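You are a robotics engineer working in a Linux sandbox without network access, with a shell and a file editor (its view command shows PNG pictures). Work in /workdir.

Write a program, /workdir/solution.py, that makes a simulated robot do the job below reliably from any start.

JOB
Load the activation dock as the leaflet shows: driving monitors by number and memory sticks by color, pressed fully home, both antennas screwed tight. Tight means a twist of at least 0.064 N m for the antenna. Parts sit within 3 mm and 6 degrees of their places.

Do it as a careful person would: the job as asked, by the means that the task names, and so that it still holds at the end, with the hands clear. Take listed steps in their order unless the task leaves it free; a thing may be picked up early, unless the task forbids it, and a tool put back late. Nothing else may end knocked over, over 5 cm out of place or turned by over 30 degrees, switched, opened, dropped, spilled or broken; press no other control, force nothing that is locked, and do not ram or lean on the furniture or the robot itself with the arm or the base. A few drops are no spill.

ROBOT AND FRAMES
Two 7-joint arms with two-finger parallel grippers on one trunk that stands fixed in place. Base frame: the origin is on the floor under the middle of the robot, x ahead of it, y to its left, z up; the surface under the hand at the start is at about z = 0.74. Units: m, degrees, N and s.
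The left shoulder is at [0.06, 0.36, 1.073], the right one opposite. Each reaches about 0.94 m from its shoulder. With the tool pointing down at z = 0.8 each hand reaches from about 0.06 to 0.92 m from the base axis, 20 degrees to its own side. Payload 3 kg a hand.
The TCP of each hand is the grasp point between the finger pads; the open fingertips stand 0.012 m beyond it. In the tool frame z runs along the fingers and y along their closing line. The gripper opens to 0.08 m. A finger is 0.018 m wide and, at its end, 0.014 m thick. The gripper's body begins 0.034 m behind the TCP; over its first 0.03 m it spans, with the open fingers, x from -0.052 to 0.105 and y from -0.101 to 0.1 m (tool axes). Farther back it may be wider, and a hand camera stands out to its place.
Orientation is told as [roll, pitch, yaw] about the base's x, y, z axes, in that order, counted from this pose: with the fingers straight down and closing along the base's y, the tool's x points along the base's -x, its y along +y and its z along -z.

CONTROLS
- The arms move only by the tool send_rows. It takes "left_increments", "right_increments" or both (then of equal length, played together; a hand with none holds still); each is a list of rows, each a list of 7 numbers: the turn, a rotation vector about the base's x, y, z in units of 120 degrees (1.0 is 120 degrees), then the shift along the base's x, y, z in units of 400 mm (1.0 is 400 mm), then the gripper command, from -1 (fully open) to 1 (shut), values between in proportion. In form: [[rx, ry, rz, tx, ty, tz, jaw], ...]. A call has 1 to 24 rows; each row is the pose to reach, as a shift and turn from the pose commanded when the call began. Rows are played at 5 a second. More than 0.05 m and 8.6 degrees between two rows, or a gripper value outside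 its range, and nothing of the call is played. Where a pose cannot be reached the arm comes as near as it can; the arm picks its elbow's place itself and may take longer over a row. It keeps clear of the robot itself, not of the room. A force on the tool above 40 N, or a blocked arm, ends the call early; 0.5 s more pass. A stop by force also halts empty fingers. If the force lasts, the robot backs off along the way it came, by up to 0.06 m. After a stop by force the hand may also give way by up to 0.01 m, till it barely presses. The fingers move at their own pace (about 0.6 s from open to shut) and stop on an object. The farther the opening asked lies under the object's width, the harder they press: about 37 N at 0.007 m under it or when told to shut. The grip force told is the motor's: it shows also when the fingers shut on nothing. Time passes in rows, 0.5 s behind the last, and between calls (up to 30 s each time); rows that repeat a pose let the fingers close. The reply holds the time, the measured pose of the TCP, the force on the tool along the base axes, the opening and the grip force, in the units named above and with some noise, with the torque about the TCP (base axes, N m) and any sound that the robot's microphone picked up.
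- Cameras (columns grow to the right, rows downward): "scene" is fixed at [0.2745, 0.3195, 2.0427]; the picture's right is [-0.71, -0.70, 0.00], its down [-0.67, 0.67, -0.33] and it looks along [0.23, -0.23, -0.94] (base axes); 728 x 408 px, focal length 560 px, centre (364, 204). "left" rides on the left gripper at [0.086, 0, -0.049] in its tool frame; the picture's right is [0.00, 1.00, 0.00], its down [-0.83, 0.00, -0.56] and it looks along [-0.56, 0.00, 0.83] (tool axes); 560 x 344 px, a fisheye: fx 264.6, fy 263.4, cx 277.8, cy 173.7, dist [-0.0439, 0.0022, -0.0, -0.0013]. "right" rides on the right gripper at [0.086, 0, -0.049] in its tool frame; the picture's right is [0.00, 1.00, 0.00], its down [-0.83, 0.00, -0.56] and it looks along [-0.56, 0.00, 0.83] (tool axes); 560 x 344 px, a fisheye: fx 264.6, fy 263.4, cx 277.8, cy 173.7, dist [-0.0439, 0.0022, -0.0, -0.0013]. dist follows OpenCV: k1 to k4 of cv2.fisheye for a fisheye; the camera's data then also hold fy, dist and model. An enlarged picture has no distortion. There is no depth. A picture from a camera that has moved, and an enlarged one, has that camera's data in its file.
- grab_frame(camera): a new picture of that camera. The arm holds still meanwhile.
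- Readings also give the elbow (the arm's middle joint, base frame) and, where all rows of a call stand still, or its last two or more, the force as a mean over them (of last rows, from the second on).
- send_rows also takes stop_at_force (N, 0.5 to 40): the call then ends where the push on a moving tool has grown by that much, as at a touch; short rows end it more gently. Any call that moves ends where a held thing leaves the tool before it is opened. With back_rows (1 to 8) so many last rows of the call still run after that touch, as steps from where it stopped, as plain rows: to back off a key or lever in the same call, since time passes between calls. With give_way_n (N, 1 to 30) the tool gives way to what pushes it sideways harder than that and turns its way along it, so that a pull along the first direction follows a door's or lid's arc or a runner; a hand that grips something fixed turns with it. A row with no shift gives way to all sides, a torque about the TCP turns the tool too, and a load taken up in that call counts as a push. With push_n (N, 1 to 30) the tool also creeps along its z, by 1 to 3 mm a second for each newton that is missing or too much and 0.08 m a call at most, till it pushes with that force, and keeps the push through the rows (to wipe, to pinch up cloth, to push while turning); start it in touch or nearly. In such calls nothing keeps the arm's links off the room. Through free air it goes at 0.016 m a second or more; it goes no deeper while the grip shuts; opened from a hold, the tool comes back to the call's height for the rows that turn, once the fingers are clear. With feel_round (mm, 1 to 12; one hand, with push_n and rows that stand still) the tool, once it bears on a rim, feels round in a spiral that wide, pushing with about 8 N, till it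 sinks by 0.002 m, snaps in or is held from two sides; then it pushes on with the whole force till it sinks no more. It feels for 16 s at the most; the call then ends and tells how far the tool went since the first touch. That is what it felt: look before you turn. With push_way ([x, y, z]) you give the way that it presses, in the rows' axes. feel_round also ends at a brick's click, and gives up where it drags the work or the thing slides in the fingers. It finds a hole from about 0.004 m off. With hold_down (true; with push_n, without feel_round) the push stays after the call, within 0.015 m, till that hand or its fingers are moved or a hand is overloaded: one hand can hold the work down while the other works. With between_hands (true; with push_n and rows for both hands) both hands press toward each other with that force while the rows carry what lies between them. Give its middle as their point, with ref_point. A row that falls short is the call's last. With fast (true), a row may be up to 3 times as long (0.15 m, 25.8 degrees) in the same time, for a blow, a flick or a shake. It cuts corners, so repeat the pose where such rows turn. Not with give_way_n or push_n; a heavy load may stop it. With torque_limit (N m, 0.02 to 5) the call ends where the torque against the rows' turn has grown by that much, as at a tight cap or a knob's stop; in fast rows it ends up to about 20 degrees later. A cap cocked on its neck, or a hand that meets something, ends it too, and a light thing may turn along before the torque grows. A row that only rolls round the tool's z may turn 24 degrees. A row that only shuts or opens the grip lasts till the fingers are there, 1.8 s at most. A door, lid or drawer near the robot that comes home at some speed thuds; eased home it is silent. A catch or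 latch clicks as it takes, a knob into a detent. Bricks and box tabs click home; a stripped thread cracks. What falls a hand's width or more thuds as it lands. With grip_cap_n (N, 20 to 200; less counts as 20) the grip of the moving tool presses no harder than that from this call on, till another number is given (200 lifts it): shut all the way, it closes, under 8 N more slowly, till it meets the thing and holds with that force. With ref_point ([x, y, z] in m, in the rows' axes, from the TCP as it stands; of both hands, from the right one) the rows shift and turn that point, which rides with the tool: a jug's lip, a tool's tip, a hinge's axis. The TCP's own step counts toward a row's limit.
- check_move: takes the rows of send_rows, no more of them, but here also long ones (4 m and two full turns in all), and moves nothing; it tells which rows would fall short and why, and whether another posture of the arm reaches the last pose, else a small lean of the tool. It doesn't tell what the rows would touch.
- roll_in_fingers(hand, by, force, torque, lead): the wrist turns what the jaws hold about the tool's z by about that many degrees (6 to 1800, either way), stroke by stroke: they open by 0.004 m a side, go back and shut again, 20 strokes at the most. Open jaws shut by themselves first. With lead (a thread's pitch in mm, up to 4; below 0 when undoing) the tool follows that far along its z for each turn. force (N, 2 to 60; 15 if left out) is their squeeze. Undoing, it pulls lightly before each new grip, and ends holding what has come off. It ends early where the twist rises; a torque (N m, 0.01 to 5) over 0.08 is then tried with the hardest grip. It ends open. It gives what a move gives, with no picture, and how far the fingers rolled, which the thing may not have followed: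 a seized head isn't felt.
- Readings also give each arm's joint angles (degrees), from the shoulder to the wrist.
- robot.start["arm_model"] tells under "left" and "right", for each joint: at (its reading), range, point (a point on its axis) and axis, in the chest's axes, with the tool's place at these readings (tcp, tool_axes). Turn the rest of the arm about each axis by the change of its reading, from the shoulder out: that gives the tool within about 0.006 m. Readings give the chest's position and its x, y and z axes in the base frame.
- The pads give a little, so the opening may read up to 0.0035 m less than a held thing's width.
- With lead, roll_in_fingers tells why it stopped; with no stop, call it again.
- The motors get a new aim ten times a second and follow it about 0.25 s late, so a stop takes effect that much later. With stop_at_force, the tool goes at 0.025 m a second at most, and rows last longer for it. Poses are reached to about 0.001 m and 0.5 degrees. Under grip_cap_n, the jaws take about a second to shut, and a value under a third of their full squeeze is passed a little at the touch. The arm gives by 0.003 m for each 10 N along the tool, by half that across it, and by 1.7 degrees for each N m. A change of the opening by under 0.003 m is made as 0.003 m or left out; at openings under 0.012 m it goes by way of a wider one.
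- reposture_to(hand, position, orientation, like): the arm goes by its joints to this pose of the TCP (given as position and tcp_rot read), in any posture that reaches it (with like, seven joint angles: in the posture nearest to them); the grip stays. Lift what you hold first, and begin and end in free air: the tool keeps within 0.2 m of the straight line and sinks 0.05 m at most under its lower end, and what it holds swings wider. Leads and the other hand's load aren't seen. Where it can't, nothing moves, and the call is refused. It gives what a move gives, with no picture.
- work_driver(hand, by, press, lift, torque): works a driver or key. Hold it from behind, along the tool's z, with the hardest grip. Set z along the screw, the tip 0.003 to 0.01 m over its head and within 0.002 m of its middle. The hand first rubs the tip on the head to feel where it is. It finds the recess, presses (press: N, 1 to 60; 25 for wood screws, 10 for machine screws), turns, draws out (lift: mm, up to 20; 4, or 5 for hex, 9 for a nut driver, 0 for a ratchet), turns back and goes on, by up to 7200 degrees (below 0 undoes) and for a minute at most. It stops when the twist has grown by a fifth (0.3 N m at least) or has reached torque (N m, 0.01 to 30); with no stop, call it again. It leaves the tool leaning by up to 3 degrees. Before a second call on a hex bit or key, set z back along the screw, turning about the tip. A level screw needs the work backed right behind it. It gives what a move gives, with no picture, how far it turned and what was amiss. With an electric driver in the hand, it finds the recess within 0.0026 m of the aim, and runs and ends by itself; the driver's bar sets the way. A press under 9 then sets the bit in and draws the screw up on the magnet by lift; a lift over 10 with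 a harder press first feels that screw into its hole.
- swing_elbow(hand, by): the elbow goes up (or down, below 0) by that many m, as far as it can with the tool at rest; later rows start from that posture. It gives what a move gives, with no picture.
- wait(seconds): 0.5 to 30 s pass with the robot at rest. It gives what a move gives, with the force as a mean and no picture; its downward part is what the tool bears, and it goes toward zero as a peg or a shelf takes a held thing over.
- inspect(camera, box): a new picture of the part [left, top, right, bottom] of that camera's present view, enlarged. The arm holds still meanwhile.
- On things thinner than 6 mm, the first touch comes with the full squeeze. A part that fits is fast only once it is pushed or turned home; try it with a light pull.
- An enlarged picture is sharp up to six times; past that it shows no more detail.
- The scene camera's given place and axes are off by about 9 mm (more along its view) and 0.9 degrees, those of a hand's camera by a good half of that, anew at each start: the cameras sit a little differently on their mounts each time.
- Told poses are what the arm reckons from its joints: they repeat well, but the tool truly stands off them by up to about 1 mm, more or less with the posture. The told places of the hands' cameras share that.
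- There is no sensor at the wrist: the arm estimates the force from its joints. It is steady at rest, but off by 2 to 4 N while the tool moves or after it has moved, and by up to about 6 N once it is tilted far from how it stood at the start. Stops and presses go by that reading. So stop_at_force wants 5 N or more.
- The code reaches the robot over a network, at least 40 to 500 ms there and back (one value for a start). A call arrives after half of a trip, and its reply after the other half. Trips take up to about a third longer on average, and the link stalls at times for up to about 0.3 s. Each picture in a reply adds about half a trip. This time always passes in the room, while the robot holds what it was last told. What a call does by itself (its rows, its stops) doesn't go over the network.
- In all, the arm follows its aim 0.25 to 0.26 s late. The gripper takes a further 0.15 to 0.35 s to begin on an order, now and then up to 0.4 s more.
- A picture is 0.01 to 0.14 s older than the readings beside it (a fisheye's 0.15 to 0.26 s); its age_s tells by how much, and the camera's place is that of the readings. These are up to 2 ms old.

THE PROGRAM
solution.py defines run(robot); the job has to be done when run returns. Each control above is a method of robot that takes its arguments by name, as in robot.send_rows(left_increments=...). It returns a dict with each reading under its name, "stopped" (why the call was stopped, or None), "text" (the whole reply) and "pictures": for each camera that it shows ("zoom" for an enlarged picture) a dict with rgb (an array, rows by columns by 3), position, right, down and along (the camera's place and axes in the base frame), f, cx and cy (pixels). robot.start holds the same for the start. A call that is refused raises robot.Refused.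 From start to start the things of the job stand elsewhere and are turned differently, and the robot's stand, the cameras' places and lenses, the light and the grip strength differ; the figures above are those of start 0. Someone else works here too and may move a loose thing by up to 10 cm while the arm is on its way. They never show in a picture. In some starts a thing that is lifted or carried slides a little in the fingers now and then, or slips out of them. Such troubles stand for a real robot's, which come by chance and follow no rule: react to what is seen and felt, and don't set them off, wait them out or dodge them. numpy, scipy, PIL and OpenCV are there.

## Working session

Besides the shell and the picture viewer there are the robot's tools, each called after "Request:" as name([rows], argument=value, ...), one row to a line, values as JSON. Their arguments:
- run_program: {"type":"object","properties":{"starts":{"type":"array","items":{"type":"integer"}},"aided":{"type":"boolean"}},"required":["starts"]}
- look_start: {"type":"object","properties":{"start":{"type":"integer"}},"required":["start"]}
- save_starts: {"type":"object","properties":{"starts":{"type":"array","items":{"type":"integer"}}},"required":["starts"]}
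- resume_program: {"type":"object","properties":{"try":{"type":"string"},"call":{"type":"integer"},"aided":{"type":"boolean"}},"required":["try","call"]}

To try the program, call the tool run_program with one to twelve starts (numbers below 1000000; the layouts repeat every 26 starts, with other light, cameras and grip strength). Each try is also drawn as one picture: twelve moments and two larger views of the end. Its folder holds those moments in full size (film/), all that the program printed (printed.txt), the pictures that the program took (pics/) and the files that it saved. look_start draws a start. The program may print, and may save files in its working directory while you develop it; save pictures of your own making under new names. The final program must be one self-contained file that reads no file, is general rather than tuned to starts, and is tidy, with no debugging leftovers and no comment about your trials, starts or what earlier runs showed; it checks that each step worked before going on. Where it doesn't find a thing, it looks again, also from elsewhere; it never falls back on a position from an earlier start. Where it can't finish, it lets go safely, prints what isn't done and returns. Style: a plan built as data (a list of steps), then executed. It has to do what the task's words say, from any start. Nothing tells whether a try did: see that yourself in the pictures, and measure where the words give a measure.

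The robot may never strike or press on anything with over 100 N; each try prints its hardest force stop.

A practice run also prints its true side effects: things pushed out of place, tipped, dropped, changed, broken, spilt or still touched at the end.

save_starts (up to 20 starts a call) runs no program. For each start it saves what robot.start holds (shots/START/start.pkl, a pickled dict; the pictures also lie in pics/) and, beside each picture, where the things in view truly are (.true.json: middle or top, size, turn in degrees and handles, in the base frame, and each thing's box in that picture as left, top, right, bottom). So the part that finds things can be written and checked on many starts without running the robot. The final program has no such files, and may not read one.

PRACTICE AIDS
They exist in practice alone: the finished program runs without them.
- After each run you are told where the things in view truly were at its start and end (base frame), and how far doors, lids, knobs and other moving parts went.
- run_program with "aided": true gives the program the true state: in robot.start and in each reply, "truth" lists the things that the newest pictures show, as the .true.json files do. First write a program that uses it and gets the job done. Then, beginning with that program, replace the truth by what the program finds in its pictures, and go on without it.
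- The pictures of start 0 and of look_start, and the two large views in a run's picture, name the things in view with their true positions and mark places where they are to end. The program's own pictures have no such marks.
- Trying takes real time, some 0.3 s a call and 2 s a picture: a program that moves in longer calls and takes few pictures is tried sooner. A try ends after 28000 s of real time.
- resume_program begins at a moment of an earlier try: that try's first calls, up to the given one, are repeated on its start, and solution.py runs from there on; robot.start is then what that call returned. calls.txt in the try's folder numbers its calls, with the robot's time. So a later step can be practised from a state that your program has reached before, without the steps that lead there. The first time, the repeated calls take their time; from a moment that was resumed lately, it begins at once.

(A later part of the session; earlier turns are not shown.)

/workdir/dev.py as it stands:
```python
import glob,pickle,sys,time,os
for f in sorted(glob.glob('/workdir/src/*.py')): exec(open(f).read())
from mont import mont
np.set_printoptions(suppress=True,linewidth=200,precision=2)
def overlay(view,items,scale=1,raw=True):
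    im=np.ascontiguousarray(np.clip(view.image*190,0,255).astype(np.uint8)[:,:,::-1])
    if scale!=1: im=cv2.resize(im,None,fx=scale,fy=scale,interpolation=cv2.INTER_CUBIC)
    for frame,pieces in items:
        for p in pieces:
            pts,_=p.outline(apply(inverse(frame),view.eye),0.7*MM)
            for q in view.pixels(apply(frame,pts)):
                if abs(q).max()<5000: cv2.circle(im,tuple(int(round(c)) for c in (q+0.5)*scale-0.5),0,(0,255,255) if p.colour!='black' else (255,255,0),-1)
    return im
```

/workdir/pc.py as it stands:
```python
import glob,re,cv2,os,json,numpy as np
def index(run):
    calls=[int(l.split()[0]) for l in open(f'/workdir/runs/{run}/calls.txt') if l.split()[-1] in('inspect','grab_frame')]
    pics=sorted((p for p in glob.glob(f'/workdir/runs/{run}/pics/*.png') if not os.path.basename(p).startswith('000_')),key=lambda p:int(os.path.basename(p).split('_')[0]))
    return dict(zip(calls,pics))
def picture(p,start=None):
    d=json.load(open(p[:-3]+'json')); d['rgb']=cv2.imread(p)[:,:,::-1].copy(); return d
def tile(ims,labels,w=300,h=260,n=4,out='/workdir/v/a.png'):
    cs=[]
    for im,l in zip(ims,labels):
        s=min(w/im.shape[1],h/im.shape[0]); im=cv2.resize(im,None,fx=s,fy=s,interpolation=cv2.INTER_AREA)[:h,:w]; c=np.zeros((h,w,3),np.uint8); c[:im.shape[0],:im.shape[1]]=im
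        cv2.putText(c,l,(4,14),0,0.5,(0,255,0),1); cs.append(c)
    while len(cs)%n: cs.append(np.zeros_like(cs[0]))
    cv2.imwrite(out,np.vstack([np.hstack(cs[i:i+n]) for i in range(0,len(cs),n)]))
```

```bash
cd /workdir; cat src/f_bench.py
```

```text
# ---------------------------------------------------------------- keeping track of the table

PARK = (0.42, 0.5, 1.02)
CLEAR_HEIGHT = 0.88      # a hand this high is clear of all parts

# The left hand's stations for a survey (the right's are mirrored): place from the dock, yaw, pitch.
STATIONS = (((-0.12, 0.24, 0.20), 0, 15), ((-0.09, 0.11, 0.15), 0, 0),
            ((-0.05, 0.04, 0.20), -90, 5), ((-0.02, 0.02, 0.18), -180, 32),
            ((-0.06, 0.24, 0.20), -180, 30), ((-0.05, 0.27, 0.20), -90, 10))
# Each new survey looks from elsewhere: a shift and a turn of all stations.
VARIATIONS = (((0, 0, 0), 0), ((-0.04, 0.02, 0.01), 15),
              ((0.02, -0.02, 0.04), -15), ((-0.07, 0.05, 0.03), 30))


class Bench:
    """What is known of the table, and the moves and looks that keep it up to date."""

    def __init__(self, robot, parts):
        readings = dict(robot.start)
        self.arms = [Arm(robot, side, readings) for side in ("left", "right")]
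        self.robot, self.parts, self.readings = robot, parts, readings
        self.dock, self.fixtures, self.active = None, {}, None
        self.done, self.surveys, self.reliefs = set(), 0, {}

    def bodies(self, without=None):
        return [*self.fixtures.values(), *((part.pose, part.shape) for part in self.parts
                                           if part is not without and part.pose is not None)]

    def relief(self, without=None):
        bodies = [(self.dock, NEIGHBOUR_SHAPE)] + self.bodies(without)
        key = np.array([frame for frame, _ in bodies]).tobytes()
        if key not in self.reliefs:
            self.reliefs = {**dict(list(self.reliefs.items())[-2:]), key: Relief(bodies)}
        return self.reliefs[key]

    # -- getting about

    def park(self, arm):
        rest = tool_pose(np.array(PARK) * (1, arm.sign, 1))
        if self.fixtures:
            self.travel(arm, rest, least=0.93)
        else:
            arm.move(raised(arm.tool, 0.95), rest)
        self.active = None

    def clear_hands(self):
        if self.active:
            self.park(self.active)

    def use(self, arm):
        """Only one hand at a time is over the table."""
        if self.active is not arm:
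            self.clear_hands()
        self.active = arm

    def travel(self, arm, goal, load=None, least=0.0, slack=30):
        """Goes up, across and down to a pose. A load is (part, grip).

        Where straight rows would leave the arm over `slack` degrees from its elbow-up posture, it hops.
        """
        self.use(arm)
        relief = self.relief(load and load[0])
        points = np.vstack([HAND_POINTS, finger_points(max(arm.width, arm.opening))])
        if load:
            points = np.vstack([points, apply(load[1], surface_of(load[0].shape, 6 * MM))])

        def headroom(tools):
            return relief.headroom(carried(np.array(tools), points), 11) - (14 * MM if load else 0)

        if not (self.glide(arm, goal, headroom, least, slack) or self.hop(arm, goal, headroom)
                or self.glide(arm, goal, headroom, least, 180)):
            raise OutOfReach(f"the {arm.side} arm finds no way there")

    @staticmethod
    def glide(arm, goal, headroom, least, slack):
        """Goes to the pose by straight rows, no higher than need be; returns whether it could."""
        line = arm.line(arm.tool, goal, pace=0.3)
        middle = line[len(line) // 2]
        bypass = arm.within_reach(tool_pose(middle[:3, 3], tool_angles(middle)[0]))
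        for stops in ([arm.tool, goal], [arm.tool, bypass, goal]):
            path = np.array([stops[0], *arm.path(*stops, pace=0.25)])
            height = max(least, (path[:, 2, 3] - headroom(path)).max() + 14 * MM)
            stops = [raised(stop, height) for stop in stops]
            if not arm.stuck and arm.drift(arm.path(arm.tool, *stops, goal, pace=0.4)) < slack:
                try:
                    arm.move(stops[0], *stops, stops[-1], goal)
                    return True
                except OutOfReach:
                    break
        return False

    @staticmethod
    def hop(arm, goal, headroom):
        """Rises, goes by the joints into the elbow-up posture and comes down; returns whether it could."""
        upright = tool_pose(goal[:3, 3], tool_angles(goal)[0])
        for height, aim in itertools.product((0.9, 0.95, 1.0, 1.06), (goal, upright)):
            if arm.tool[2, 3] < height - 0.01:
                arm.follow(arm.path(arm.tool, raised(arm.tool, CLEAR_HEIGHT),
                                    arm.within_reach(raised(arm.tool, height))))
            over = arm.within_reach(raised(aim, height))
            joints = arm.elbow_up(over)
            if joints is None:
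                continue
            swing = [arm.chain.forward(between)[0] for between in np.linspace(arm.joints, joints, 30)]
            if headroom(swing).min() < 0.04:
                continue
            try:
                arm.reposture(over, joints)
            except Refusal:
                continue
            descent = headroom([over, *arm.line(over, goal, pace=0.25)])
            clear = descent.min() > min(14 * MM, descent[-1] - MM)
            arm.move(*([goal] if clear else [raised(goal, height), goal]))
            return True
        arm.stuck = False
        return False

    # -- surveying

    def tour(self, arm, calibrating=False):
        """Takes wide views from all stations; also close views of the dock and the pads."""
        self.use(arm)
        wide, close = [], []
        aside, swing = VARIATIONS[self.surveys % len(VARIATIONS)]
        for index, (offset, yaw, pitch) in enumerate(STATIONS):
            place = self.dock[:3, 3] + np.add(offset, aside) * (1, arm.sign, 1)
            station = arm.within_reach(tool_pose(place, (yaw + swing) * arm.sign, pitch))
            if self.fixtures:
                self.travel(arm, station, least=0.92)
            else:
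                arm.move(station)
            if index == 0:
                arm.set_opening(OPEN)
            wide.append(arm.snap())
            if calibrating and index == 1:
                close.append(arm.zoom(apply(arm.tool, cube(3 * MM * Z, (0.014, 0.052, 0.013)))))
            if calibrating and index in (1, 2, 3):
                close.append(arm.zoom(apply(self.dock, cube(0, (0.17, 0.08, 0)))))
        return wide, close

    def set_camera(self, arm):
        """Tours until the arm's camera is set; returns the wide views and the dock as it sees it."""
        for _ in VARIATIONS:
            wide, (pads, *close) = self.tour(arm, calibrating=True)
            try:
                dock, arm.mount, arm.white = calibrate(close, pads)
                return wide, dock
            except Trouble as trouble:
                print(trouble)
                self.surveys += 1
        raise Trouble(f"the {arm.side} camera cannot be used")

    def calibrate(self):
        """Finds the dock and sets both hand cameras by it; returns the wide views taken."""
        for arm in self.arms:
            self.park(arm)
        scene = View(self.robot.grab_frame(camera="scene")["pictures"]["scene"])
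        try:
            self.dock = spot_dock([scene])[0]
        except Trouble:
            self.arms[0].move(tool_pose((0.55, 0.15, 1.05)))
            self.active = self.arms[0]
            self.dock = spot_dock([self.arms[0].snap()])[0]
        views = []
        for arm in self.arms:
            wide, dock = self.set_camera(arm)
            if not views:
                self.dock = flat_pose(*dock[:2, 3], TABLE + DOCK_HEIGHT, heading(dock[:3, 0]))
            arm.shift = self.dock[:3, 3] - dock[:3, 3]
            for view in wide:
                view.adjust(arm.white, arm.mount, arm.shift)
            views += wide
        return views

    def locate(self, views, part):
        """The pose of a part anywhere on the table; None if it is not to be seen."""
        bodies, found, best = self.bodies(), None, 0.3
        relief = Relief(bodies)
        for landmark, place in ((landmark, place) for landmark in part.landmarks
                                for place in likely_places(views, self.dock, landmark, bodies, 6)):
            showing = [view for view in views if view.shows(place)]
            frame, agreement = search(showing, place, part, landmark, bodies)
            afloat = relief.headroom(apply(frame, surface_of(part.shape, 5 * MM)), 5) > 9 * MM
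            mistaken = landmark is not part.shape[0] and frame[2, 2] > -0.5
            if agreement > best and not (afloat or mistaken or is_buried(frame, part, bodies)):
                found, best = frame, agreement + 0.15
            if best > 0.6:
                break
        return found

    def survey(self, views=None):
        """Finds the holders, and all parts that are not where they were last seen."""
        if views is None:
            arms = sorted(self.arms, key=lambda arm: arm is not self.active)
            views = [view for arm in arms for view in self.tour(arm)[0]]
        self.surveys += 1
        seen = {"dock": (self.dock, DOCK_SHAPE + DOCK_PRINT),
                "leaflet": (spot_leaflet(views, self.dock), LEAFLET_SHAPE),
                "left holder": (spot_holder(views, self.dock, 1), HOLDER_SHAPE),
                "right holder": (spot_holder(views, self.dock, -1), HOLDER_SHAPE)}
        self.fixtures.update((name, body) for name, body in seen.items() if body[0] is not None)
        missing = {part: part.pose for part in self.parts
                   if part not in self.done and not is_still_there(views, part, self.bodies(part))}
        for part in missing:
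            part.pose = None
        for part in missing:
            part.pose = self.locate(views, part)
        for part, last_seen in missing.items():
            part.pose = last_seen if part.pose is None else part.pose
        twins = [part for part in missing if part.round and part.pose is not None]
        for part, frame in zip(twins, sorted((twin.pose for twin in twins), key=lambda f: -f[1, 3])):
            part.pose = frame

    def take_stock(self):
        """Sets the cameras, finds all things and works out where each part belongs."""
        self.survey(self.calibrate())
        while self.surveys < 3 and (len(self.fixtures) < 4 or any(p.pose is None for p in self.parts)):
            self.survey()
        for part in self.parts:
            part.home = self.dock @ pose(np.array(part.slot) * MM)

    # -- looking closely

    def vantage(self, arm, part):
        """A pose for a close look at a part, from another side than earlier looks; and its cost."""
        tools, costs = [], []
        for yaw, pitch, distance in itertools.product(range(-180, 180, 20), (-12, 0, 15, 28),
                                                      (0.135, 0.165, 0.2, 0.25)):
            tool = tool_pose((0, 0, 0), yaw, pitch)
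            camera = tool @ CAMERA
            tools.append(shifted(tool, part.centre - camera[:3, 3] - distance * camera[:3, 2]))
            costs.append(8 * distance)
        tools = np.array(tools)
        eyes = (tools @ CAMERA)[:, :3, 3]
        costs += 3 * arm.strain(tools) + np.where(arm.strain(tools) < 0.7, 0, np.inf)
        costs += np.abs(arm.posture(tools)[3] - arm.posture(arm.tool)[3]) / 400
        hand = np.vstack([HAND_POINTS, finger_points(OPEN)])
        costs[self.relief().headroom(carried(tools, hand), 11) < 25 * MM] = np.inf
        for index, eye in enumerate(part.eyes):
            partner = index == len(part.eyes) - 1 and len(part.eyes) % 2
            apart = angle_between(eyes - part.centre, eye - part.centre)
            costs += np.maximum(0, 50 - apart) / 8 if partner else np.maximum(0, 25 - apart) / 50
        bodies, outline = self.bodies(part), apply(part.pose, surface_of(part.shape[:1], 10 * MM))
        order = np.argsort(costs)[:30]
        costs = costs[order] + [4 * hidden(eyes[i], outline, bodies).mean() for i in order]
        return tools[order[costs.argmin()]], costs.min()

    def examine(self, part):
        """Measures a part's pose from two close views, and reads an upright monitor's number."""
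        if part.pose is None:
            raise Lost(f"the {part.name} was not found")
        part.eyes = part.eyes[:len(part.eyes) // 2 * 2]
        arm = min(self.arms, key=lambda arm: self.vantage(arm, part)[1] + 0.7 * (arm is not self.active))
        views = []
        for _ in range(2):
            tool, cost = self.vantage(arm, part)
            if not np.isfinite(cost):
                raise Lost(f"the {part.name} is out of reach")
            self.travel(arm, tool)
            if arm.opening < OPEN:
                arm.set_opening(OPEN)
            views.append(arm.zoom(cube(part.centre, 0.038)))
            part.eyes += (views[-1].eye,)
        bodies = self.bodies(part)
        frame, agreement = refine(views, part.pose, part, bodies)
        if agreement < 0.65:
            other = refine(views, search(views, part.centre, part, part.shape[0], bodies)[0], part, bodies)
            frame, agreement = max((frame, agreement), other, key=lambda found: found[1])
        if agreement < 0.42 or is_buried(frame, part, bodies):
            raise Lost(f"the {part.name} is not where it was")
        part.pose = frame
        if part.number and frame[2, 2] > 0.9:
            number, part.pose = read_number(views, frame)
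            if number != part.number:
                raise Trouble(f"the number on {part.name} could not be read")
        elif not part.number and not part.round:
            part.pose = plug_end(views, frame, part, bodies)
        return agreement
```

```bash
cd /workdir; cat src/g_job.py; cat trace.py; cat ex.py
```

```text
# ---------------------------------------------------------------- handling

TWIST = 0.09                 # N m, well above what counts as tight
LEAD = 0.7 * MM              # of the antennas' thread
STROKE_STEP = 8              # degrees between the poses of a stroke
PATIENCE = 3000              # s, after which nothing new is begun
MOST_ATTEMPTS = 12           # looks and handlings of one part in one step
MOST_SEARCHES = 3            # surveys in a row for a lost part


def misfit(part):
    """How far a part is from its place: sideways, upwards, and turned (degrees)."""
    offset = part.centre - part.home[:3, 3]
    homes = [part.home] if part.number else spun(part.home, 180)
    angle = (angle_between(part.pose[:3, 2], Z) if part.round
             else min(gap(part.pose, home)[1] for home in homes))
    return np.linalg.norm(offset[:2]), offset[2], angle


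def is_started(part):
    """Whether the part stands upright in its socket or on its stud, however deep."""
    aside, above, angle = misfit(part)
    return aside < 3 * MM and above < 9.5 * MM and angle < (6 if part.round else 3.5)


def is_home(part):
    aside, above, angle = misfit(part)
    return aside < 2.8 * MM and abs(above) < 2.2 * MM and angle < 5


class Fitter:
    """Brings parts to their places."""

    def __init__(self, bench):
        self.bench = bench
        self.held = None      # the part and its transfer
        self.tried = []       # the picks made so far
        self.searches = 0     # surveys since a part was last taken

    def choose(self, part):
        """The best transfer, but rather not one that has been tried before."""
        bench = self.bench

        def cost(transfer):
            gaps = (gap(transfer.pick, pick) for pick in self.tried)
            repeats = sum(distance < 6 * MM and angle < 12 for distance, angle in gaps)
            return transfer.cost + 1.5 * repeats

        options = routes(part, bench.arms, bench.relief(part), bench.dock)
        if not options:
            raise Lost(f"there is no way to take the {part.name}")
        transfer = min(options, key=cost)
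        self.tried.append(transfer.pick)
        return transfer

    def take(self, part, transfer):
        bench, arm = self.bench, transfer.arm
        hand = carried(transfer.pick[None], np.vstack([HAND_POINTS, finger_points(arm.opening)]))
        lift = max(0.03, 14 * MM - bench.relief().headroom(hand, 11)[0]) * Z
        bench.travel(arm, shifted(transfer.pick, lift))
        if arm.opening < OPEN:
            arm.set_opening(min(OPEN, transfer.opening + 0.02))
        seen, agreement = fit([arm.zoom(cube(part.centre, 0.036))], silhouette(part.shape), part.pose,
                              springs([FREE, FREE, 30, FIXED, FIXED, FIXED if part.round else 3]),
                              (4, 2.5, 1.5, 1), bench.bodies(part))
        if agreement < 0.35 or gap(seen, part.pose)[0] > 4 * MM:
            raise Trouble(f"the {part.name} has moved")
        pick, part.pose = seen @ inverse(part.pose) @ transfer.pick, seen
        arm.opening = transfer.opening
        arm.follow([shifted(pick, lift)] * 4)
        arm.settle(shifted(pick, lift))
        if arm.lower(pick) > 3 * MM:
            raise Lost(f"the hand met something on its way down to the {part.name}")
        arm.set_opening(0)
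        if not (arm.holding and -4 * MM < arm.width - transfer.width < 2 * MM):
            raise Trouble(f"the {part.name} was missed")
        self.held = part, transfer
        part.pressed, part.tight, part.eyes = False, False, ()
        arm.move(shifted(arm.tool, 0.018 * Z), pace=0.3)

    def look_at_grip(self, part, transfer):
        """Measures how the part sits between the fingers; it may have slid down on the way."""
        arm = transfer.arm
        view = arm.zoom(cube((arm.tool @ transfer.grip)[:3, 3], 0.036))
        if not arm.holding:
            raise Lost(f"the {part.name} has left the hand")
        downs = (-Z, view.tool[:3, :3] @ -transfer.pick[2, :3])
        part.pose = slid_pose(view, part, view.tool @ transfer.grip, downs, self.bench.bodies(part))
        transfer.grip = inverse(view.tool) @ part.pose

    def look_at_dock(self, arm, part):
        """The dock's pose as this hand sees it from where it stands."""
        bench = self.bench
        view = arm.zoom(cube(part.home[:3, 3] - part.slot[2] * MM * Z, (0.10, 0.10, 0)))
        dock, agreement = fit([view], DOCK_EDGES, bench.dock, springs([1, 1, 3, 1e4, 1e4, 30]),
                              (2.5, 1.5, 1), bench.bodies()[1:])
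        return dock if agreement > 0.4 and gap(dock, bench.dock)[0] < 4 * MM else bench.dock

    def bring(self, part, transfer, depth):
        """Holds the part just over its place, lined up by eye; returns the tool's pose at the place."""
        bench, arm = self.bench, transfer.arm
        bench.travel(arm, shifted(transfer.place, (depth + 28 * MM) * Z), (part, transfer.grip), slack=50)
        self.look_at_grip(part, transfer)
        place = self.look_at_dock(arm, part) @ inverse(bench.dock) @ transfer.place
        arm.move(shifted(place, (depth + 8 * MM) * Z), pace=0.3)
        arm.settle(shifted(place, (depth + 8 * MM) * Z))
        return place

    def let_go(self, arm, part):
        """Opens no wider than there is room for, and rises."""
        _, openings = self.bench.relief(part).crowding(shifted(arm.tool, 2 * MM * Z)[None],
                                                       np.array([arm.width + 1.5 * MM]))
        arm.set_opening(min(OPEN, openings[0]))
        self.held = None
        arm.move(shifted(arm.tool, 0.03 * Z), pace=0.4)

    def set_down(self, part, transfer):
        """Lowers the part until it touches the table, however far it may have slid in the fingers."""
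        arm = transfer.arm
        self.bench.travel(arm, shifted(transfer.place, 0.03 * Z), (part, transfer.grip), slack=50)
        arm.lower(shifted(transfer.place, -1.5 * MM * Z))
        part.pose = transfer.goal
        self.let_go(arm, part)

    def plug_in(self, part, transfer):
        """Lowers the part into its socket or on to its stud, and pushes it down."""
        arm = transfer.arm
        depth, entered = (10 * MM, 6 * MM) if part.round else (PLUG_DEPTH, PLUG_DEPTH - 2.5 * MM)
        arm.snapped = False
        for _ in range(3):
            place = self.bring(part, transfer, depth)
            rest = arm.force
            if arm.lower(place) > entered:
                arm.press(10, arm.force, feel_round=4)
            if arm.snapped or arm.tool[2, 3] - place[2, 3] <= entered:
                break
            arm.ease(rest)
        else:
            raise Trouble(f"the {part.name} does not go in")
        if part.round:
            arm.press(6, rest)
        else:
            arm.push_home(rest)
        arm.ease(rest)
        part.pose = part.home
        self.let_go(arm, part)

    def recover(self):
        """After trouble: a held part is set down where there is room, and the hand is clear."""
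        bench, arm = self.bench, self.bench.active
        for attempt in range(3):
            try:
                if self.held and arm.holding and attempt < 2:
                    part, transfer = self.held
                    self.set_down(part, put_aside(part, transfer, bench.relief(part), bench.dock, attempt))
                elif arm:
                    if self.held and arm.holding:
                        arm.lower(shifted(arm.tool, (TABLE - arm.tool[2, 3]) * Z))
                    self.held = None
                    arm.set_opening(min(OPEN, max(arm.opening, arm.width + 8 * MM)))
                    arm.follow(arm.line(arm.tool, raised(arm.tool, CLEAR_HEIGHT), pace=0.5))
                return
            except Trouble as trouble:
                print(trouble)

    def touch(self, arm, tool):
        """Sets the tips of the shut fingers down at a pose; returns the force from before the touch."""
        arm.set_opening(0)
        self.bench.travel(arm, shifted(tool, 0.02 * Z))
        arm.settle(shifted(tool, 0.02 * Z))
        rest, arm.snapped = arm.force, False
        if arm.lower(shifted(tool, -3 * MM * Z)) > 7 * MM:
            raise Lost(f"the {arm.side} hand met something on its way down")
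        return rest

    def drag(self, part, transfer):
        """Draws a part along under the fingertips."""
        arm = transfer.arm
        rest = self.touch(arm, transfer.pick)
        start = arm.tool
        arm.follow(arm.line(start, shifted(start, transfer.goal[:3, 3] - part.centre), pace=0.12),
                   push_n=9, push_way=[0, 0, -1])
        arm.ease(rest)
        arm.move(shifted(arm.tool, 0.03 * Z), pace=0.4)
        part.pose, part.eyes = transfer.goal, ()

    def press_home(self, part):
        """Presses on a part that is plugged but not yet down."""
        bench, part.pressed = self.bench, True
        _, arm, tool = best_touch(touches(part), [-misfit(part)[1] * Z], bench.arms, bench.relief(part))
        if arm is None:
            raise Trouble(f"there is no way to press on the {part.name}")
        rest = self.touch(arm, tool)
        arm.push_home(rest)
        arm.ease(rest)
        arm.move(shifted(arm.tool, 0.03 * Z))
        part.pose = part.home

    def stroke_poses(self, part):
        """An arm and its longest clockwise sweep of poses round an antenna, upright if it can be."""
        relief, options = self.bench.relief(part), []
        yaws = np.arange(0, 360, STROKE_STEP)
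        for arm, pitch in itertools.product(self.bench.arms, range(-40, 41, 8)):
            tools = np.array([tool_pose(part.centre + 7 * MM * Z, yaw, pitch) for yaw in yaws])
            strain = arm.strain(tools)
            able = (strain < 0.75) & (relief.crowding(tools, np.full(len(tools), 0.013))[0] < 1.5)
            sweeps = [[]]
            for index in np.argsort(-arm.posture(tools)[3]):
                if sweeps[-1] and not (able[index] and (sweeps[-1][-1] - index) % len(yaws) == 1):
                    sweeps.append([])
                if able[index]:
                    sweeps[-1].append(index)
            sweep = tools[max(sweeps, key=len)]
            if len(sweep) > 3:
                worth = (min(len(sweep), MOST_ROWS) - abs(pitch) / 4 + 5 * (pitch == 0)
                         - 3 * strain[able].max())
                options.append((worth, arm, sweep))
        if not options:
            raise Trouble(f"there is no room to turn the {part.name}")
        _, arm, sweep = max(options, key=lambda option: option[0])
        return arm, list(sweep[max(0, len(sweep) - MOST_ROWS - 1) // 2:][:MOST_ROWS + 1])

    def stroke(self, arm, sweep, **options):
        """Grips an antenna at full force, turns it through the sweep and lets go."""
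        arm.move(sweep[0])
        arm.settle(sweep[0])
        arm.set_opening(0)
        if not (arm.holding and arm.width < 16 * MM):
            raise Trouble("the antenna was missed")
        rest = arm.force
        arm.follow(sweep[1:], **options)
        if options:
            arm.ease(rest)
        arm.set_opening(0.026)

    def roll(self, arm, degrees):
        """Rolls an antenna in the fingers; returns whether the twist rose to TWIST twice in a row."""
        risen = False
        while degrees > 30:
            reply = arm.call("roll_in_fingers", hand=arm.side, by=min(degrees, 1800), force=25,
                             torque=TWIST, lead=LEAD / MM)
            arm.opening, rolled = arm.width, reply["fingers rolled"]
            before, risen = risen, "twist" in (reply["stopped"] or "")
            if before and risen and rolled < 30:
                return True
            degrees -= max(rolled, 30)
        return False

    def screw_on(self, part):
        """Turns an antenna down its thread and well beyond, unless its twist is felt to rise first.

        A leaning hand cannot feel the twist. But the full grip slips only far above what counts as
        tight, so an antenna that was down already is tight once it has had those further turns.
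        """
        arm, sweep = self.stroke_poses(part)
        degrees = 360 * (max(0, misfit(part)[1]) / LEAD + 2.5)
        lift = (part.corners[:, 2].max() + 0.02) * Z
        self.bench.travel(arm, shifted(sweep[0], lift), slack=12)
        arm.set_opening(0.026)
        arm.settle(shifted(sweep[0], lift))
        if arm.lower(sweep[0]) > 3 * MM:
            raise Trouble(f"the hand met something on its way down to the {part.name}")
        self.stroke(arm, sweep, push_n=5, push_way=[0, 0, -1])
        felt = False
        if tilt(sweep[0]) < 1:
            arm.move(sweep[len(sweep) // 2])
            felt = self.roll(arm, degrees)
        else:
            for _ in range(int(degrees / STROKE_STEP / (len(sweep) - 1))):
                self.stroke(arm, sweep)
        arm.move(shifted(arm.tool, lift), pace=0.4)
        part.tight, part.pose = felt or is_home(part), part.home

    def transport(self, part, transfer):
        if transfer.width == 0:
            self.drag(part, transfer)
            return
        self.take(part, transfer)
        self.searches = 0
        if gap(transfer.goal, part.home)[0] < MM:
            self.plug_in(part, transfer)
        else:
            self.set_down(part, transfer)

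    def advance(self, part):
        """Does the next thing that a part needs, given where it has just been seen."""
        if is_started(part) and part.round:
            self.screw_on(part)
        elif is_started(part) and not part.pressed:
            self.press_home(part)
        else:
            self.transport(part, self.choose(part))

    def install(self, part):
        """Looks at the part and works on it in turn, until it is seen to be home."""
        bench, lost, self.searches = self.bench, False, 0
        for _ in range(MOST_ATTEMPTS):
            self.searches += lost
            if self.searches > MOST_SEARCHES or bench.readings["time_s"] > PATIENCE:
                return
            bench.done.discard(part)
            try:
                if lost:
                    bench.survey()
                bench.examine(part)
                if misfit(part)[0] < 8 * MM and not is_started(part):
                    bench.examine(part)
                lost = False
                if is_home(part) and (part.tight or not part.round):
                    bench.done.add(part)
                    return
                self.advance(part)
            except Trouble as trouble:
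                print(trouble)
                lost = isinstance(trouble, Lost)
                self.recover()


# ---------------------------------------------------------------- the plan

@dataclass
class Step:
    title: str
    action: Callable
    arguments: tuple = ()


def make_parts():
    """The parts in the leaflet's order."""
    return [*itertools.starmap(monitor, MONITOR_COLOURS.items()), *map(stick, PORTS), *map(antenna, STUDS)]


def make_plan(bench, fitter):
    return [Step("look over the table", bench.take_stock),
            *(Step(f"fit {part.name}", fitter.install, (part,)) for part in bench.parts),
            *(Step(f"check {part.name}", fitter.install, (part,)) for part in bench.parts),
            Step("clear the hands", bench.clear_hands)]


def run(robot):
    bench = Bench(robot, make_parts())
    fitter = Fitter(bench)
    for step in make_plan(bench, fitter):
        try:
            step.action(*step.arguments)
        except Trouble as trouble:
            print(f"Could not {step.title}: {trouble}")
            fitter.recover()
            break
    missing = [part.name for part in bench.parts if part not in bench.done]
    print("Not done: " + ", ".join(missing) if missing else "The dock is loaded.")


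import time, re, pickle, traceback, builtins
np.set_printoptions(suppress=True, linewidth=200, precision=1)
LOGF = open("trace.txt", "w"); STATE = {}
def log(*a):
    r = STATE.get("rd", {})
    builtins.print(f"[{r.get('time_s',0):.0f} c{STATE.get('n',0)}]", *a, file=LOGF, flush=True)
def print(*a):
    log("PRINT", *a); builtins.print(*a)
def true_of(rd, frame, part):
    name = "driving monitor" if part.number else "antenna" if part.round else "memory stick"
    T = [t for t in rd.get("truth") or [] if t["name"] == name]
    if not T: return ""
    t = min(T, key=lambda t: np.linalg.norm(frame[:3, 3] - t["centre"]))
    return f"err={(frame[:3,3]-t['centre'])/MM} tilt={angle_between(frame[:3,2],Z):.1f}/{t['tilt']}"
def brief(a):
    return f"p={a.tool[:3,3]*1000} ang={tool_angles(a.tool)} F={a.reading('ft_force')} Mz={a.reading('moment')[2]:.3f} w={a.width*1000:.1f}"
_call = Arm.call
def call(self, control, **k):
    STATE["rd"] = self.readings; STATE["n"] = STATE.get("n", 0) + 1
    try: r = _call(self, control, **k)
    except Refusal as e: log("      REFUSED", str(e)[:200]); raise
    opts = {a: b for a, b in k.items() if "increments" not in a and a != "push_way"}
    if control == "send_rows" and (opts or r["stopped"] or "heard" in r["text"] or abs(self.force[2]) > 12):
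        log("     ", self.side[0], opts, brief(self), (r["stopped"] or "")[:70], re.findall(r"heard[^\n]*", r["text"]) or "")
    if control == "inspect": STATE["lens"] = r["pictures"]["zoom"]
    if control == "roll_in_fingers": log("      roll", k["by"], r.get("fingers rolled"), r.get("strokes"), r["stopped"], re.findall(r"heard[^\n]*", r["text"]) or "", brief(self))
    if control == "reposture_to": log("      hop", self.side[0], r["stopped"] or "", brief(self), "dq", (self.reading("joint angles") - k["like"]).round())
    if "out of reach" in r["text"]: log("      SHORT", self.side[0], brief(self), self.reading("joint angles"))
    return r
Arm.call = call
def wrap(cls, name, after):
    f = getattr(cls, name)
    def g(self, *a, **k):
        t0 = time.process_time(); r = f(self, *a, **k); log(name, after(self, r, *a, **k), "cpu%.0f" % (time.process_time() - t0)); return r
    setattr(cls, name, g)
def dump(b):
    pickle.dump(dict(dock=b.dock, fixtures={k: f for k, (f, s) in b.fixtures.items()}, surveys=b.surveys, tight=[p.tight for p in b.parts], poses=[p.pose for p in b.parts], done=[p in b.done for p in b.parts], active=b.active and b.active.side,
        arms=[dict(white=a.white, mount=a.mount, shift=a.shift, offsets=a.offsets[-12:], opening=a.opening, lens=a.lens) for a in b.arms]), open(f"state_{STATE['n']}.pkl", "wb"))
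wrap(Bench, "calibrate", lambda b, r: f"{b.dock[:3,3]*1000} {heading(b.dock[:3,0]):.1f} shift {b.arms[1].shift*1000}")
wrap(Bench, "survey", lambda b, r, *a: f"fix{len(b.fixtures)} " + " ".join(f"{p.name[-9:]}:" + ("None" if p.pose is None else f"{(p.centre*1000).round().astype(int).tolist()}l{angle_between(p.pose[:3,2],Z):.0f}") for p in b.parts if p not in b.done))
wrap(Bench, "examine", lambda b, r, p: f"{p.name} {b.active.side[0]} a={r:.2f} {p.centre*1000} {true_of(b.active.readings,p.pose,p)} misfit={np.array(misfit(p))*(1000,1000,1)}" + (dump(b) or ""))
wrap(Fitter, "choose", lambda f, t, p: f"{t.arm.side[0]} c={t.cost:.1f} w={t.width*1000:.0f}/{t.opening*1000:.0f} pick={tool_angles(t.pick)[:2]} place={tool_angles(t.place)[:2]} goal={t.goal[:3,3]*1000} at={inverse(t.grip)[:3,3]*1000}")
_lg = Fitter.look_at_grip
def lg(self, p, t):
    g0 = t.grip; r = _lg(self, p, t); d = difference(t.grip, g0)
    pickle.dump(dict(lens=STATE["lens"], name=p.name, number=p.number, grip=g0, truth=t.arm.readings.get("truth"), width=t.arm.width, white=t.arm.white, mount=t.arm.mount, shift=t.arm.shift), open(f"grip_{STATE['n']}.pkl", "wb"))
    log(f"  grip a=1 d={d[:3]*1000} {np.degrees(d[3:])} w={t.arm.width*1000:.1f}", true_of(t.arm.readings, t.arm.tool @ t.grip, p), "nominal", true_of(t.arm.readings, t.arm.tool @ g0, p)); return r
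Fitter.look_at_grip = lg
wrap(Fitter, "look_at_dock", lambda f, r, a, p: f"{(apply(r@inverse(f.bench.dock),p.home[:3,3])-p.home[:3,3])*1000}")
wrap(Arm, "ease", lambda a, r, rest: f"rest={rest} " + brief(a))
wrap(Fitter, "stroke_poses", lambda f, r, p: f"{r[0].side} {len(r[1])} {tool_angles(r[1][0])}")
_run = run
def run(robot):
    try: _run(robot)
    except Exception: log(traceback.format_exc()); raise
    log("END")
from dev import *
from pc import *
class Fake: pass
def bench_at(run,n):
    st=pickle.load(open(f'runs/{run}/state_{n}.pkl','rb')); start=pickle.load(open('shots/0/start.pkl','rb'))
    start={**start,'pictures':{s:a.pop('lens') for s,a in zip(('left','right'),st['arms'])}}
    fake=Fake(); fake.start=start; b=Bench(fake,make_parts())
    for a,d in zip(b.arms,st['arms']): a.__dict__.update(d)
    b.dock=st['dock']; b.active={a.side:a for a in b.arms}.get(st['active'])
    b.fixtures={k:(f,DOCK_SHAPE+DOCK_PRINT if k=='dock' else LEAFLET_SHAPE if k=='leaflet' else HOLDER_SHAPE) for k,f in st['fixtures'].items()}
    for p,f,d in zip(b.parts,st['poses'],st['done']):
        p.pose=f; p.home=b.dock@pose(np.array(p.slot)*MM)
        if d: b.done.add(p)
    return b
def view_at(b,path,arm=None,opening=OPEN):
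    a=arm or b.active; v=View(picture(path),opening); v.adjust(a.white,a.mount,a.shift); return v
def examines(pattern,name):
    for f in sorted(glob.glob(f'runs/{pattern}/trace.txt')):
        run=f.split('/')[1]
        if run=='022_start7': continue
        I=index(run)
        for l in open(f):
            m=re.match(r'\[\d+ c(\d+)\] examine (\S+ \S+) . a=\S+ \[(.*?)\] err=\[(.*?)\] tilt=(\S+)/(\S+)',l)
            if m and name in m[2]:
                n=int(m[1]); b=bench_at(run,n); part=next(p for p in b.parts if p.name==m[2])
                ks=sorted(k for k in I if k<=n+1)[-2:]
                yield run,n,b,part,[view_at(b,I[k]) for k in ks],(np.array(m[3].split(),float)-np.array(m[4].split(),float))*MM,float(m[6])
```

```bash
cd /workdir; grep -E "examine|PRINT|calibrate|look_at_dock|grip a" runs/029_start117/trace.txt | cut -c1-190 | head -70; cat t41.py t42.py; cat sh.sh
```

```text
[47 c37] calibrate [634.   -5.9 774. ] -89.9 shift [ 2. -2.  0.] cpu1
[86 c41] examine monitor 1 r a=0.54 [ 492.8 -204.2  747.4] err=[ 1.8 -2.2 -4.6] tilt=90.0/90 misfit=[319.9 -34.6 111.6] cpu1
[129 c65] examine monitor 1 r a=0.65 [462.7 -45.  757.3] err=[ 1.7 -1.  -2.7] tilt=0.0/0 misfit=[231.6 -24.7 148.5] cpu1
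[155 c77] PRINT a part slipped out of the left hand
[225 c112] examine monitor 1 r a=0.68 [489.1  16.7 748.4] err=[ 1.1 -1.3 -3.6] tilt=90.0/90 misfit=[184.  -33.6 134.2] cpu1
[248 c117] PRINT the monitor 1 has moved
[260 c125] examine monitor 1 l a=0.74 [489.1  16.7 752.8] err=[ 1.1 -1.3  0.8] tilt=90.0/90 misfit=[184.  -29.2 134.3] cpu0
[284 c129] PRINT the monitor 1 has moved
[295 c137] examine monitor 1 r a=0.76 [489.   16.3 748.9] err=[ 1.  -1.7 -3.1] tilt=90.0/90 misfit=[184.2 -33.1 134.1] cpu0
[317 c142] PRINT the monitor 1 has moved
[328 c150] examine monitor 1 l a=0.81 [489.4  16.7 752.4] err=[ 1.4 -1.3  0.4] tilt=90.0/90 misfit=[183.7 -29.6 134.4] cpu0
[352 c154] PRINT the monitor 1 has moved
[363 c160] examine monitor 1 r a=0.48 [491.   15.5 747. ] err=[ 3.  -2.5 -5. ] tilt=90.0/90 misfit=[182.6 -35.  134.3] cpu1
[385 c165] PRINT the monitor 1 has moved
[396 c173] examine monitor 1 l a=0.77 [489.3  17.  752.5] err=[ 1.3 -1.   0.5] tilt=90.0/90 misfit=[183.7 -29.5 134.3] cpu0
[420 c177] PRINT the monitor 1 has moved
[430 c183] examine monitor 1 r a=0.51 [488.8  17.  748.7] err=[ 0.8 -1.  -3.3] tilt=90.0/90 misfit=[184.2 -33.3 107.2] cpu1
[453 c188] PRINT the monitor 1 has moved
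[465 c196] examine monitor 1 l a=0.63 [489.   16.7 753. ] err=[ 1.  -1.3  1. ] tilt=90.0/90 misfit=[184.1 -29.  107.4] cpu1
[490 c200] PRINT the monitor 1 has moved
[502 c207] examine monitor 1 r a=0.52 [489.5  16.2 747.4] err=[ 1.5 -1.8 -4.6] tilt=90.0/90 misfit=[183.7 -34.6 107.6] cpu1
[524 c212] PRINT the monitor 1 has moved
[538 c219] examine monitor 1 l a=0.75 [489.1  17.  752.3] err=[ 1.1 -1.   0.3] tilt=90.0/90 misfit=[184.  -29.7 107.5] cpu0
[560 c222] PRINT the monitor 1 has moved
[577 c229] examine monitor 2 l a=0.92 [812.3 229.9 753. ] err=[ 0.3 -0.1  1. ] tilt=90.0/90 misfit=[276.9 -29.   98.9] cpu0
[616 c247] examine monitor 2 l a=0.86 [ 444.6 -105.7  752.8] err=[ 0.6 -0.7  0.8] tilt=90.0/90 misfit=[243.8 -29.2  93.9] cpu0
[659 c271] examine monitor 2 r a=0.70 [ 443.7 -103.   757.4] err=[ 1.7 -2.  -2.6] tilt=0.0/0 misfit=[243.6 -24.6  59.5] cpu0
[684 c285]   grip a=1 d=[-0.3 -0.4 -0.5] [-0.  0. -0.] w=24.0 err=[ 0.1 -3.4 -1.2] tilt=0.2/1 nominal err=[ 0.5 -3.  -1.7] tilt=0.2/1
[684 c286] look_at_dock [-0.3 -0.2  0.6] cpu0
[707 c299] examine monitor 2 l a=1.00 [666.8  -5.3 783. ] err=[ 0.8 -0.3  1. ] tilt=0.0/0 misfit=[0.6 1.  0. ] cpu1
[721 c306] examine monitor 3 r a=0.86 [ 750.4 -285.6  764.8] err=[ 1.4 -0.6 -3.2] tilt=0.0/0 misfit=[225.7 -17.2  19.9] cpu1
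[736 c317]   grip a=1 d=[-0.   0.1 16.4] [-0. -0.  0.] w=22.7 err=[ 1.1 -1.4 -1.3] tilt=0.4/1 nominal err=[ 1.1 -1.4 15.2] tilt=0.4/1
[736 c318] look_at_dock [ 0.5 -1.5 -0.5] cpu0
[758 c333] examine monitor 3 r a=0.82 [667.1 -75.6 778.1] err=[ 1.1 -0.6 -3.9] tilt=0.0/0 misfit=[ 0.2 -3.9  1. ] cpu1
[792 c353] examine monitor 3 r a=0.75 [666.9 -75.8 778.9] err=[ 0.9 -0.8 -3.1] tilt=0.0/0 misfit=[ 0.3 -3.1  0.4] cpu1
[805 c361]   grip a=1 d=[-0.2  0.1 -0.2] [ 0. -0.  0.] w=24.0 err=[ 1.2 -2.6 -2.8] tilt=0.1/0 nominal err=[ 1.2 -2.8 -3.1] tilt=0.1/0
[805 c362] look_at_dock [ 0.7 -1.6 -1.1] cpu0
[823 c373] examine monitor 3 r a=0.85 [666.8 -76.1 778.6] err=[ 0.8 -1.1 -3.4] tilt=0.0/0 misfit=[ 0.4 -3.4  0.2] cpu1
[859 c395] examine monitor 3 r a=0.75 [666.7 -75.6 778.8] err=[ 0.7 -0.6 -3.2] tilt=0.0/0 misfit=[ 0.5 -3.2  0. ] cpu1
[870 c400] PRINT the monitor 3 has moved
[879 c406] examine monitor 3 l a=0.79 [667.2 -75.5 783. ] err=[ 1.2 -0.5  1. ] tilt=0.0/0 misfit=[0.3 1.  0.3] cpu1
[889 c412] examine monitor 4 l a=0.82 [477.2 100.9 760.6] err=[ 0.2 -1.1  0.6] tilt=0.0/0 misfit=[129.1 -21.4  81.8] cpu1
[903 c418] PRINT the monitor 4 has moved
[912 c424] examine monitor 4 r a=0.72 [476.5 100.6 755.1] err=[-0.5 -1.4 -4.9] tilt=0.0/0 misfit=[129.7 -26.9  81.5] cpu1
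[928 c435]   grip a=1 d=[-0.8 -0.2 -0.9] [ 0. -0. -0.] w=46.1 err=[ 3.7 -3.3 -4.7] tilt=0.2/1 nominal err=[ 2.8 -3.1 -5.6] tilt=0.2/1
[928 c436] look_at_dock [-2.   0.  -1.1] cpu0
[959 c456] examine monitor 4 r a=0.81 [599.1  64.6 780. ] err=[ 0.1 -0.4 -3. ] tilt=0.0/3 misfit=[ 1.9 -2.   0.2] cpu1
[971 c462] examine monitor 5 r a=0.76 [600.3 231.1 765. ] err=[ 0.3 -0.9 -3. ] tilt=3.1/0 misfit=[237.  -17.    4.4] cpu1
[994 c476]   grip a=1 d=[-0.1 -0.2 -0.6] [-0. -0. -0.] w=24.0 err=[ 0.5 -3.3 -2.3] tilt=0.3/2 nominal err=[ 0.7 -3.2 -2.9] tilt=0.3/2
[994 c477] look_at_dock [-0.2 -0.1  0.6] cpu0
[1018 c491] examine monitor 5 l a=0.96 [600.8  -4.9 783.2] err=[0.8 0.1 0.2] tilt=0.0/1 misfit=[1.  1.2 0.2] cpu1
[1035 c500] examine monitor 6 r a=0.60 [ 687.7 -265.3  763.6] err=[ 0.7 -2.3 -4.4] tilt=0.0/0 misfit=[208.3 -18.4  19.3] cpu2
[1050 c508]   grip a=1 d=[-0.3  0.2 -0.5] [-0.  0.  0.] w=24.0 err=[ 0.9 -0.7 -3.6] tilt=0.1/0 nominal err=[ 1.1 -1.  -4.1] tilt=0.1/0
[1050 c509] look_at_dock [ 0.  -2.3 -0.7] cpu0
[1070 c523] examine monitor 6 r a=0.78 [600.9 -76.  778.3] err=[ 0.9 -1.  -3.7] tilt=0.0/0 misfit=[ 0.2 -3.7  0.2] cpu1
[1090 c532] PRINT the left hand met something on its way down
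[1158 c569] examine monitor 6 r a=0.87 [601.  -75.7 778.4] err=[ 1.  -0.7 -3.6] tilt=0.0/0 misfit=[ 0.3 -3.6  0.1] cpu1
[1177 c579] PRINT a part slipped out of the left hand
[1248 c613] examine monitor 6 r a=0.76 [597.6 -73.9 788.6] err=[ 0.6 -0.9 -3.4] tilt=23.8/24 misfit=[ 4.1  6.6 23.9] cpu1
[1262 c618] examine monitor 6 r a=0.62 [598.1 -72.9 787.8] err=[ 1.1  0.1 -4.2] tilt=21.4/24 misfit=[ 4.2  5.8 21.5] cpu2
[1281 c630]   grip a=1 d=[-3.   0.1  8.5] [ 0.  0. -0.] w=24.0 err=[  0.7   0.6 -12.3] tilt=0.1/3 nominal err=[ 0.8 -2.5 -3.8] tilt=0.1/3
[1281 c631] look_at_dock [-0.1 -2.3 -0.7] cpu0
[1312 c649] examine monitor 6 r a=0.81 [600.4 -72.4 785.4] err=[ 1.4 -1.4 -2.6] tilt=14.8/16 misfit=[ 3.6  3.4 14.8] cpu1
[1319 c653] examine monitor 6 r a=0.79 [599.8 -72.3 785.1] err=[ 0.8 -1.3 -2.9] tilt=14.5/16 misfit=[ 3.9  3.1 14.5] cpu1
[1338 c662]   grip a=1 d=[-0.4  0.4 -0.6] [0. 0. 0.] w=24.0 err=[ 1.4 -5.  -3.6] tilt=0.2/1 nominal err=[ 1.  -4.5 -4.1] tilt=0.2/1
[1338 c663] look_at_dock [-0.3 -0.   0.4] cpu0
[1372 c684] examine monitor 6 l a=0.80 [601.2 -74.9 784.6] err=[ 1.2 -0.9  0.6] tilt=0.0/2 misfit=[1.  2.6 0.4] cpu1
[1402 c702] examine monitor 6 r a=0.78 [601.2 -75.8 778.4] err=[ 1.2 -0.8 -3.6] tilt=0.0/1 misfit=[ 0.1 -3.6  0.1] cpu1
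[1415 c710]   grip a=1 d=[-0.3  0.2 -0.4] [0. 0. 0.] w=24.0 err=[ 1.4 -2.2 -3.3] tilt=0.4/1 nominal err=[ 1.6 -2.6 -3.8] tilt=0.4/1
[1415 c711] look_at_dock [-0.1 -2.2 -0.8] cpu0
import glob,re,numpy as np
np.set_printoptions(precision=1,suppress=True)
for f in sorted(glob.glob('runs/02[2-9]_start*/trace.txt')):
    E={'l':[],'r':[]}
    for l in open(f):
        m=re.search(r'examine \S+ \S+ (.) a=(\S+) \[.*?\] err=\[(.*?)\]',l)
        if m:
            e=np.array(m[3].split(),float)
            if abs(e).max()<8: E[m[1]].append([*e,10*float(m[2])])
    if len(E['l'])>4 and len(E['r'])>2:
        a,b=(np.median(E[k],axis=0) for k in 'lr')
        if max(abs(a[:3]).max(),abs(b[:3]).max())>1.15: print(f.split('/')[1],a,b)
from ex import *
import dev
def calviews(run,side):
    I=index(run); ks=[k for k in sorted(I) if k<=40]; Z_=[k for k in ks if 'zoom' in I[k]]
    Z_=Z_[:4] if side==0 else Z_[4:8]
    return [View(picture(I[k]),0.08) for k in Z_]
if __name__=='__main__':
    run=sys.argv[1]; ims=[]
    for side in (0,1):
        pads,*close=calviews(run,side)
        _f=fit_mount
        def fm(*a):
            r=_f(*a); print('  try',r[2],difference(r[1],np.eye(4))*[1000,1000,1000,57,57,57],r[0][:3,3]*1000); return r
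        dev.fit_mount=fm
        dock,mount,white=calibrate(close,pads); dev.fit_mount=_f
        for v in (pads,*close):
            v.adjust(white,mount); im=overlay(v,[],2)
            model,fr=(pad_edges,v.tool) if v is pads else (DOCK_EDGES,dock)
            P,N,O,W=measure_edges(v,model,fr,1.5*MM); print(len(P),np.average(np.abs(O),weights=W+1e-6)*1000,W.mean())
            for q in v.pixels(P): cv2.circle(im,tuple(int(round(c)) for c in (q+0.5)*2-0.5),1,(0,255,255),-1)
            ims.append(im)
    tile(ims,list('01234567'),w=800,h=330,n=2)
#!/bin/bash
# sh.sh run [from to] : short trace
sed -e "s/'push_n'/push/; s/{'stop_at_force': 7.0}/low/; s/ Mz=[-0-9.]*//; s/cpu[0-9]*//; s/stopped in row \([0-9]*\) ([a-z]* hand): the force on the tool changed.*/touch/; s/  */ /g" runs/$1/trace.txt | awk -F'[c\\]]' -v a=${2:-0} -v b=${3:-99999} '{n=$2+0} n>=a && n<=b' | cut -c1-${W:-200}
```

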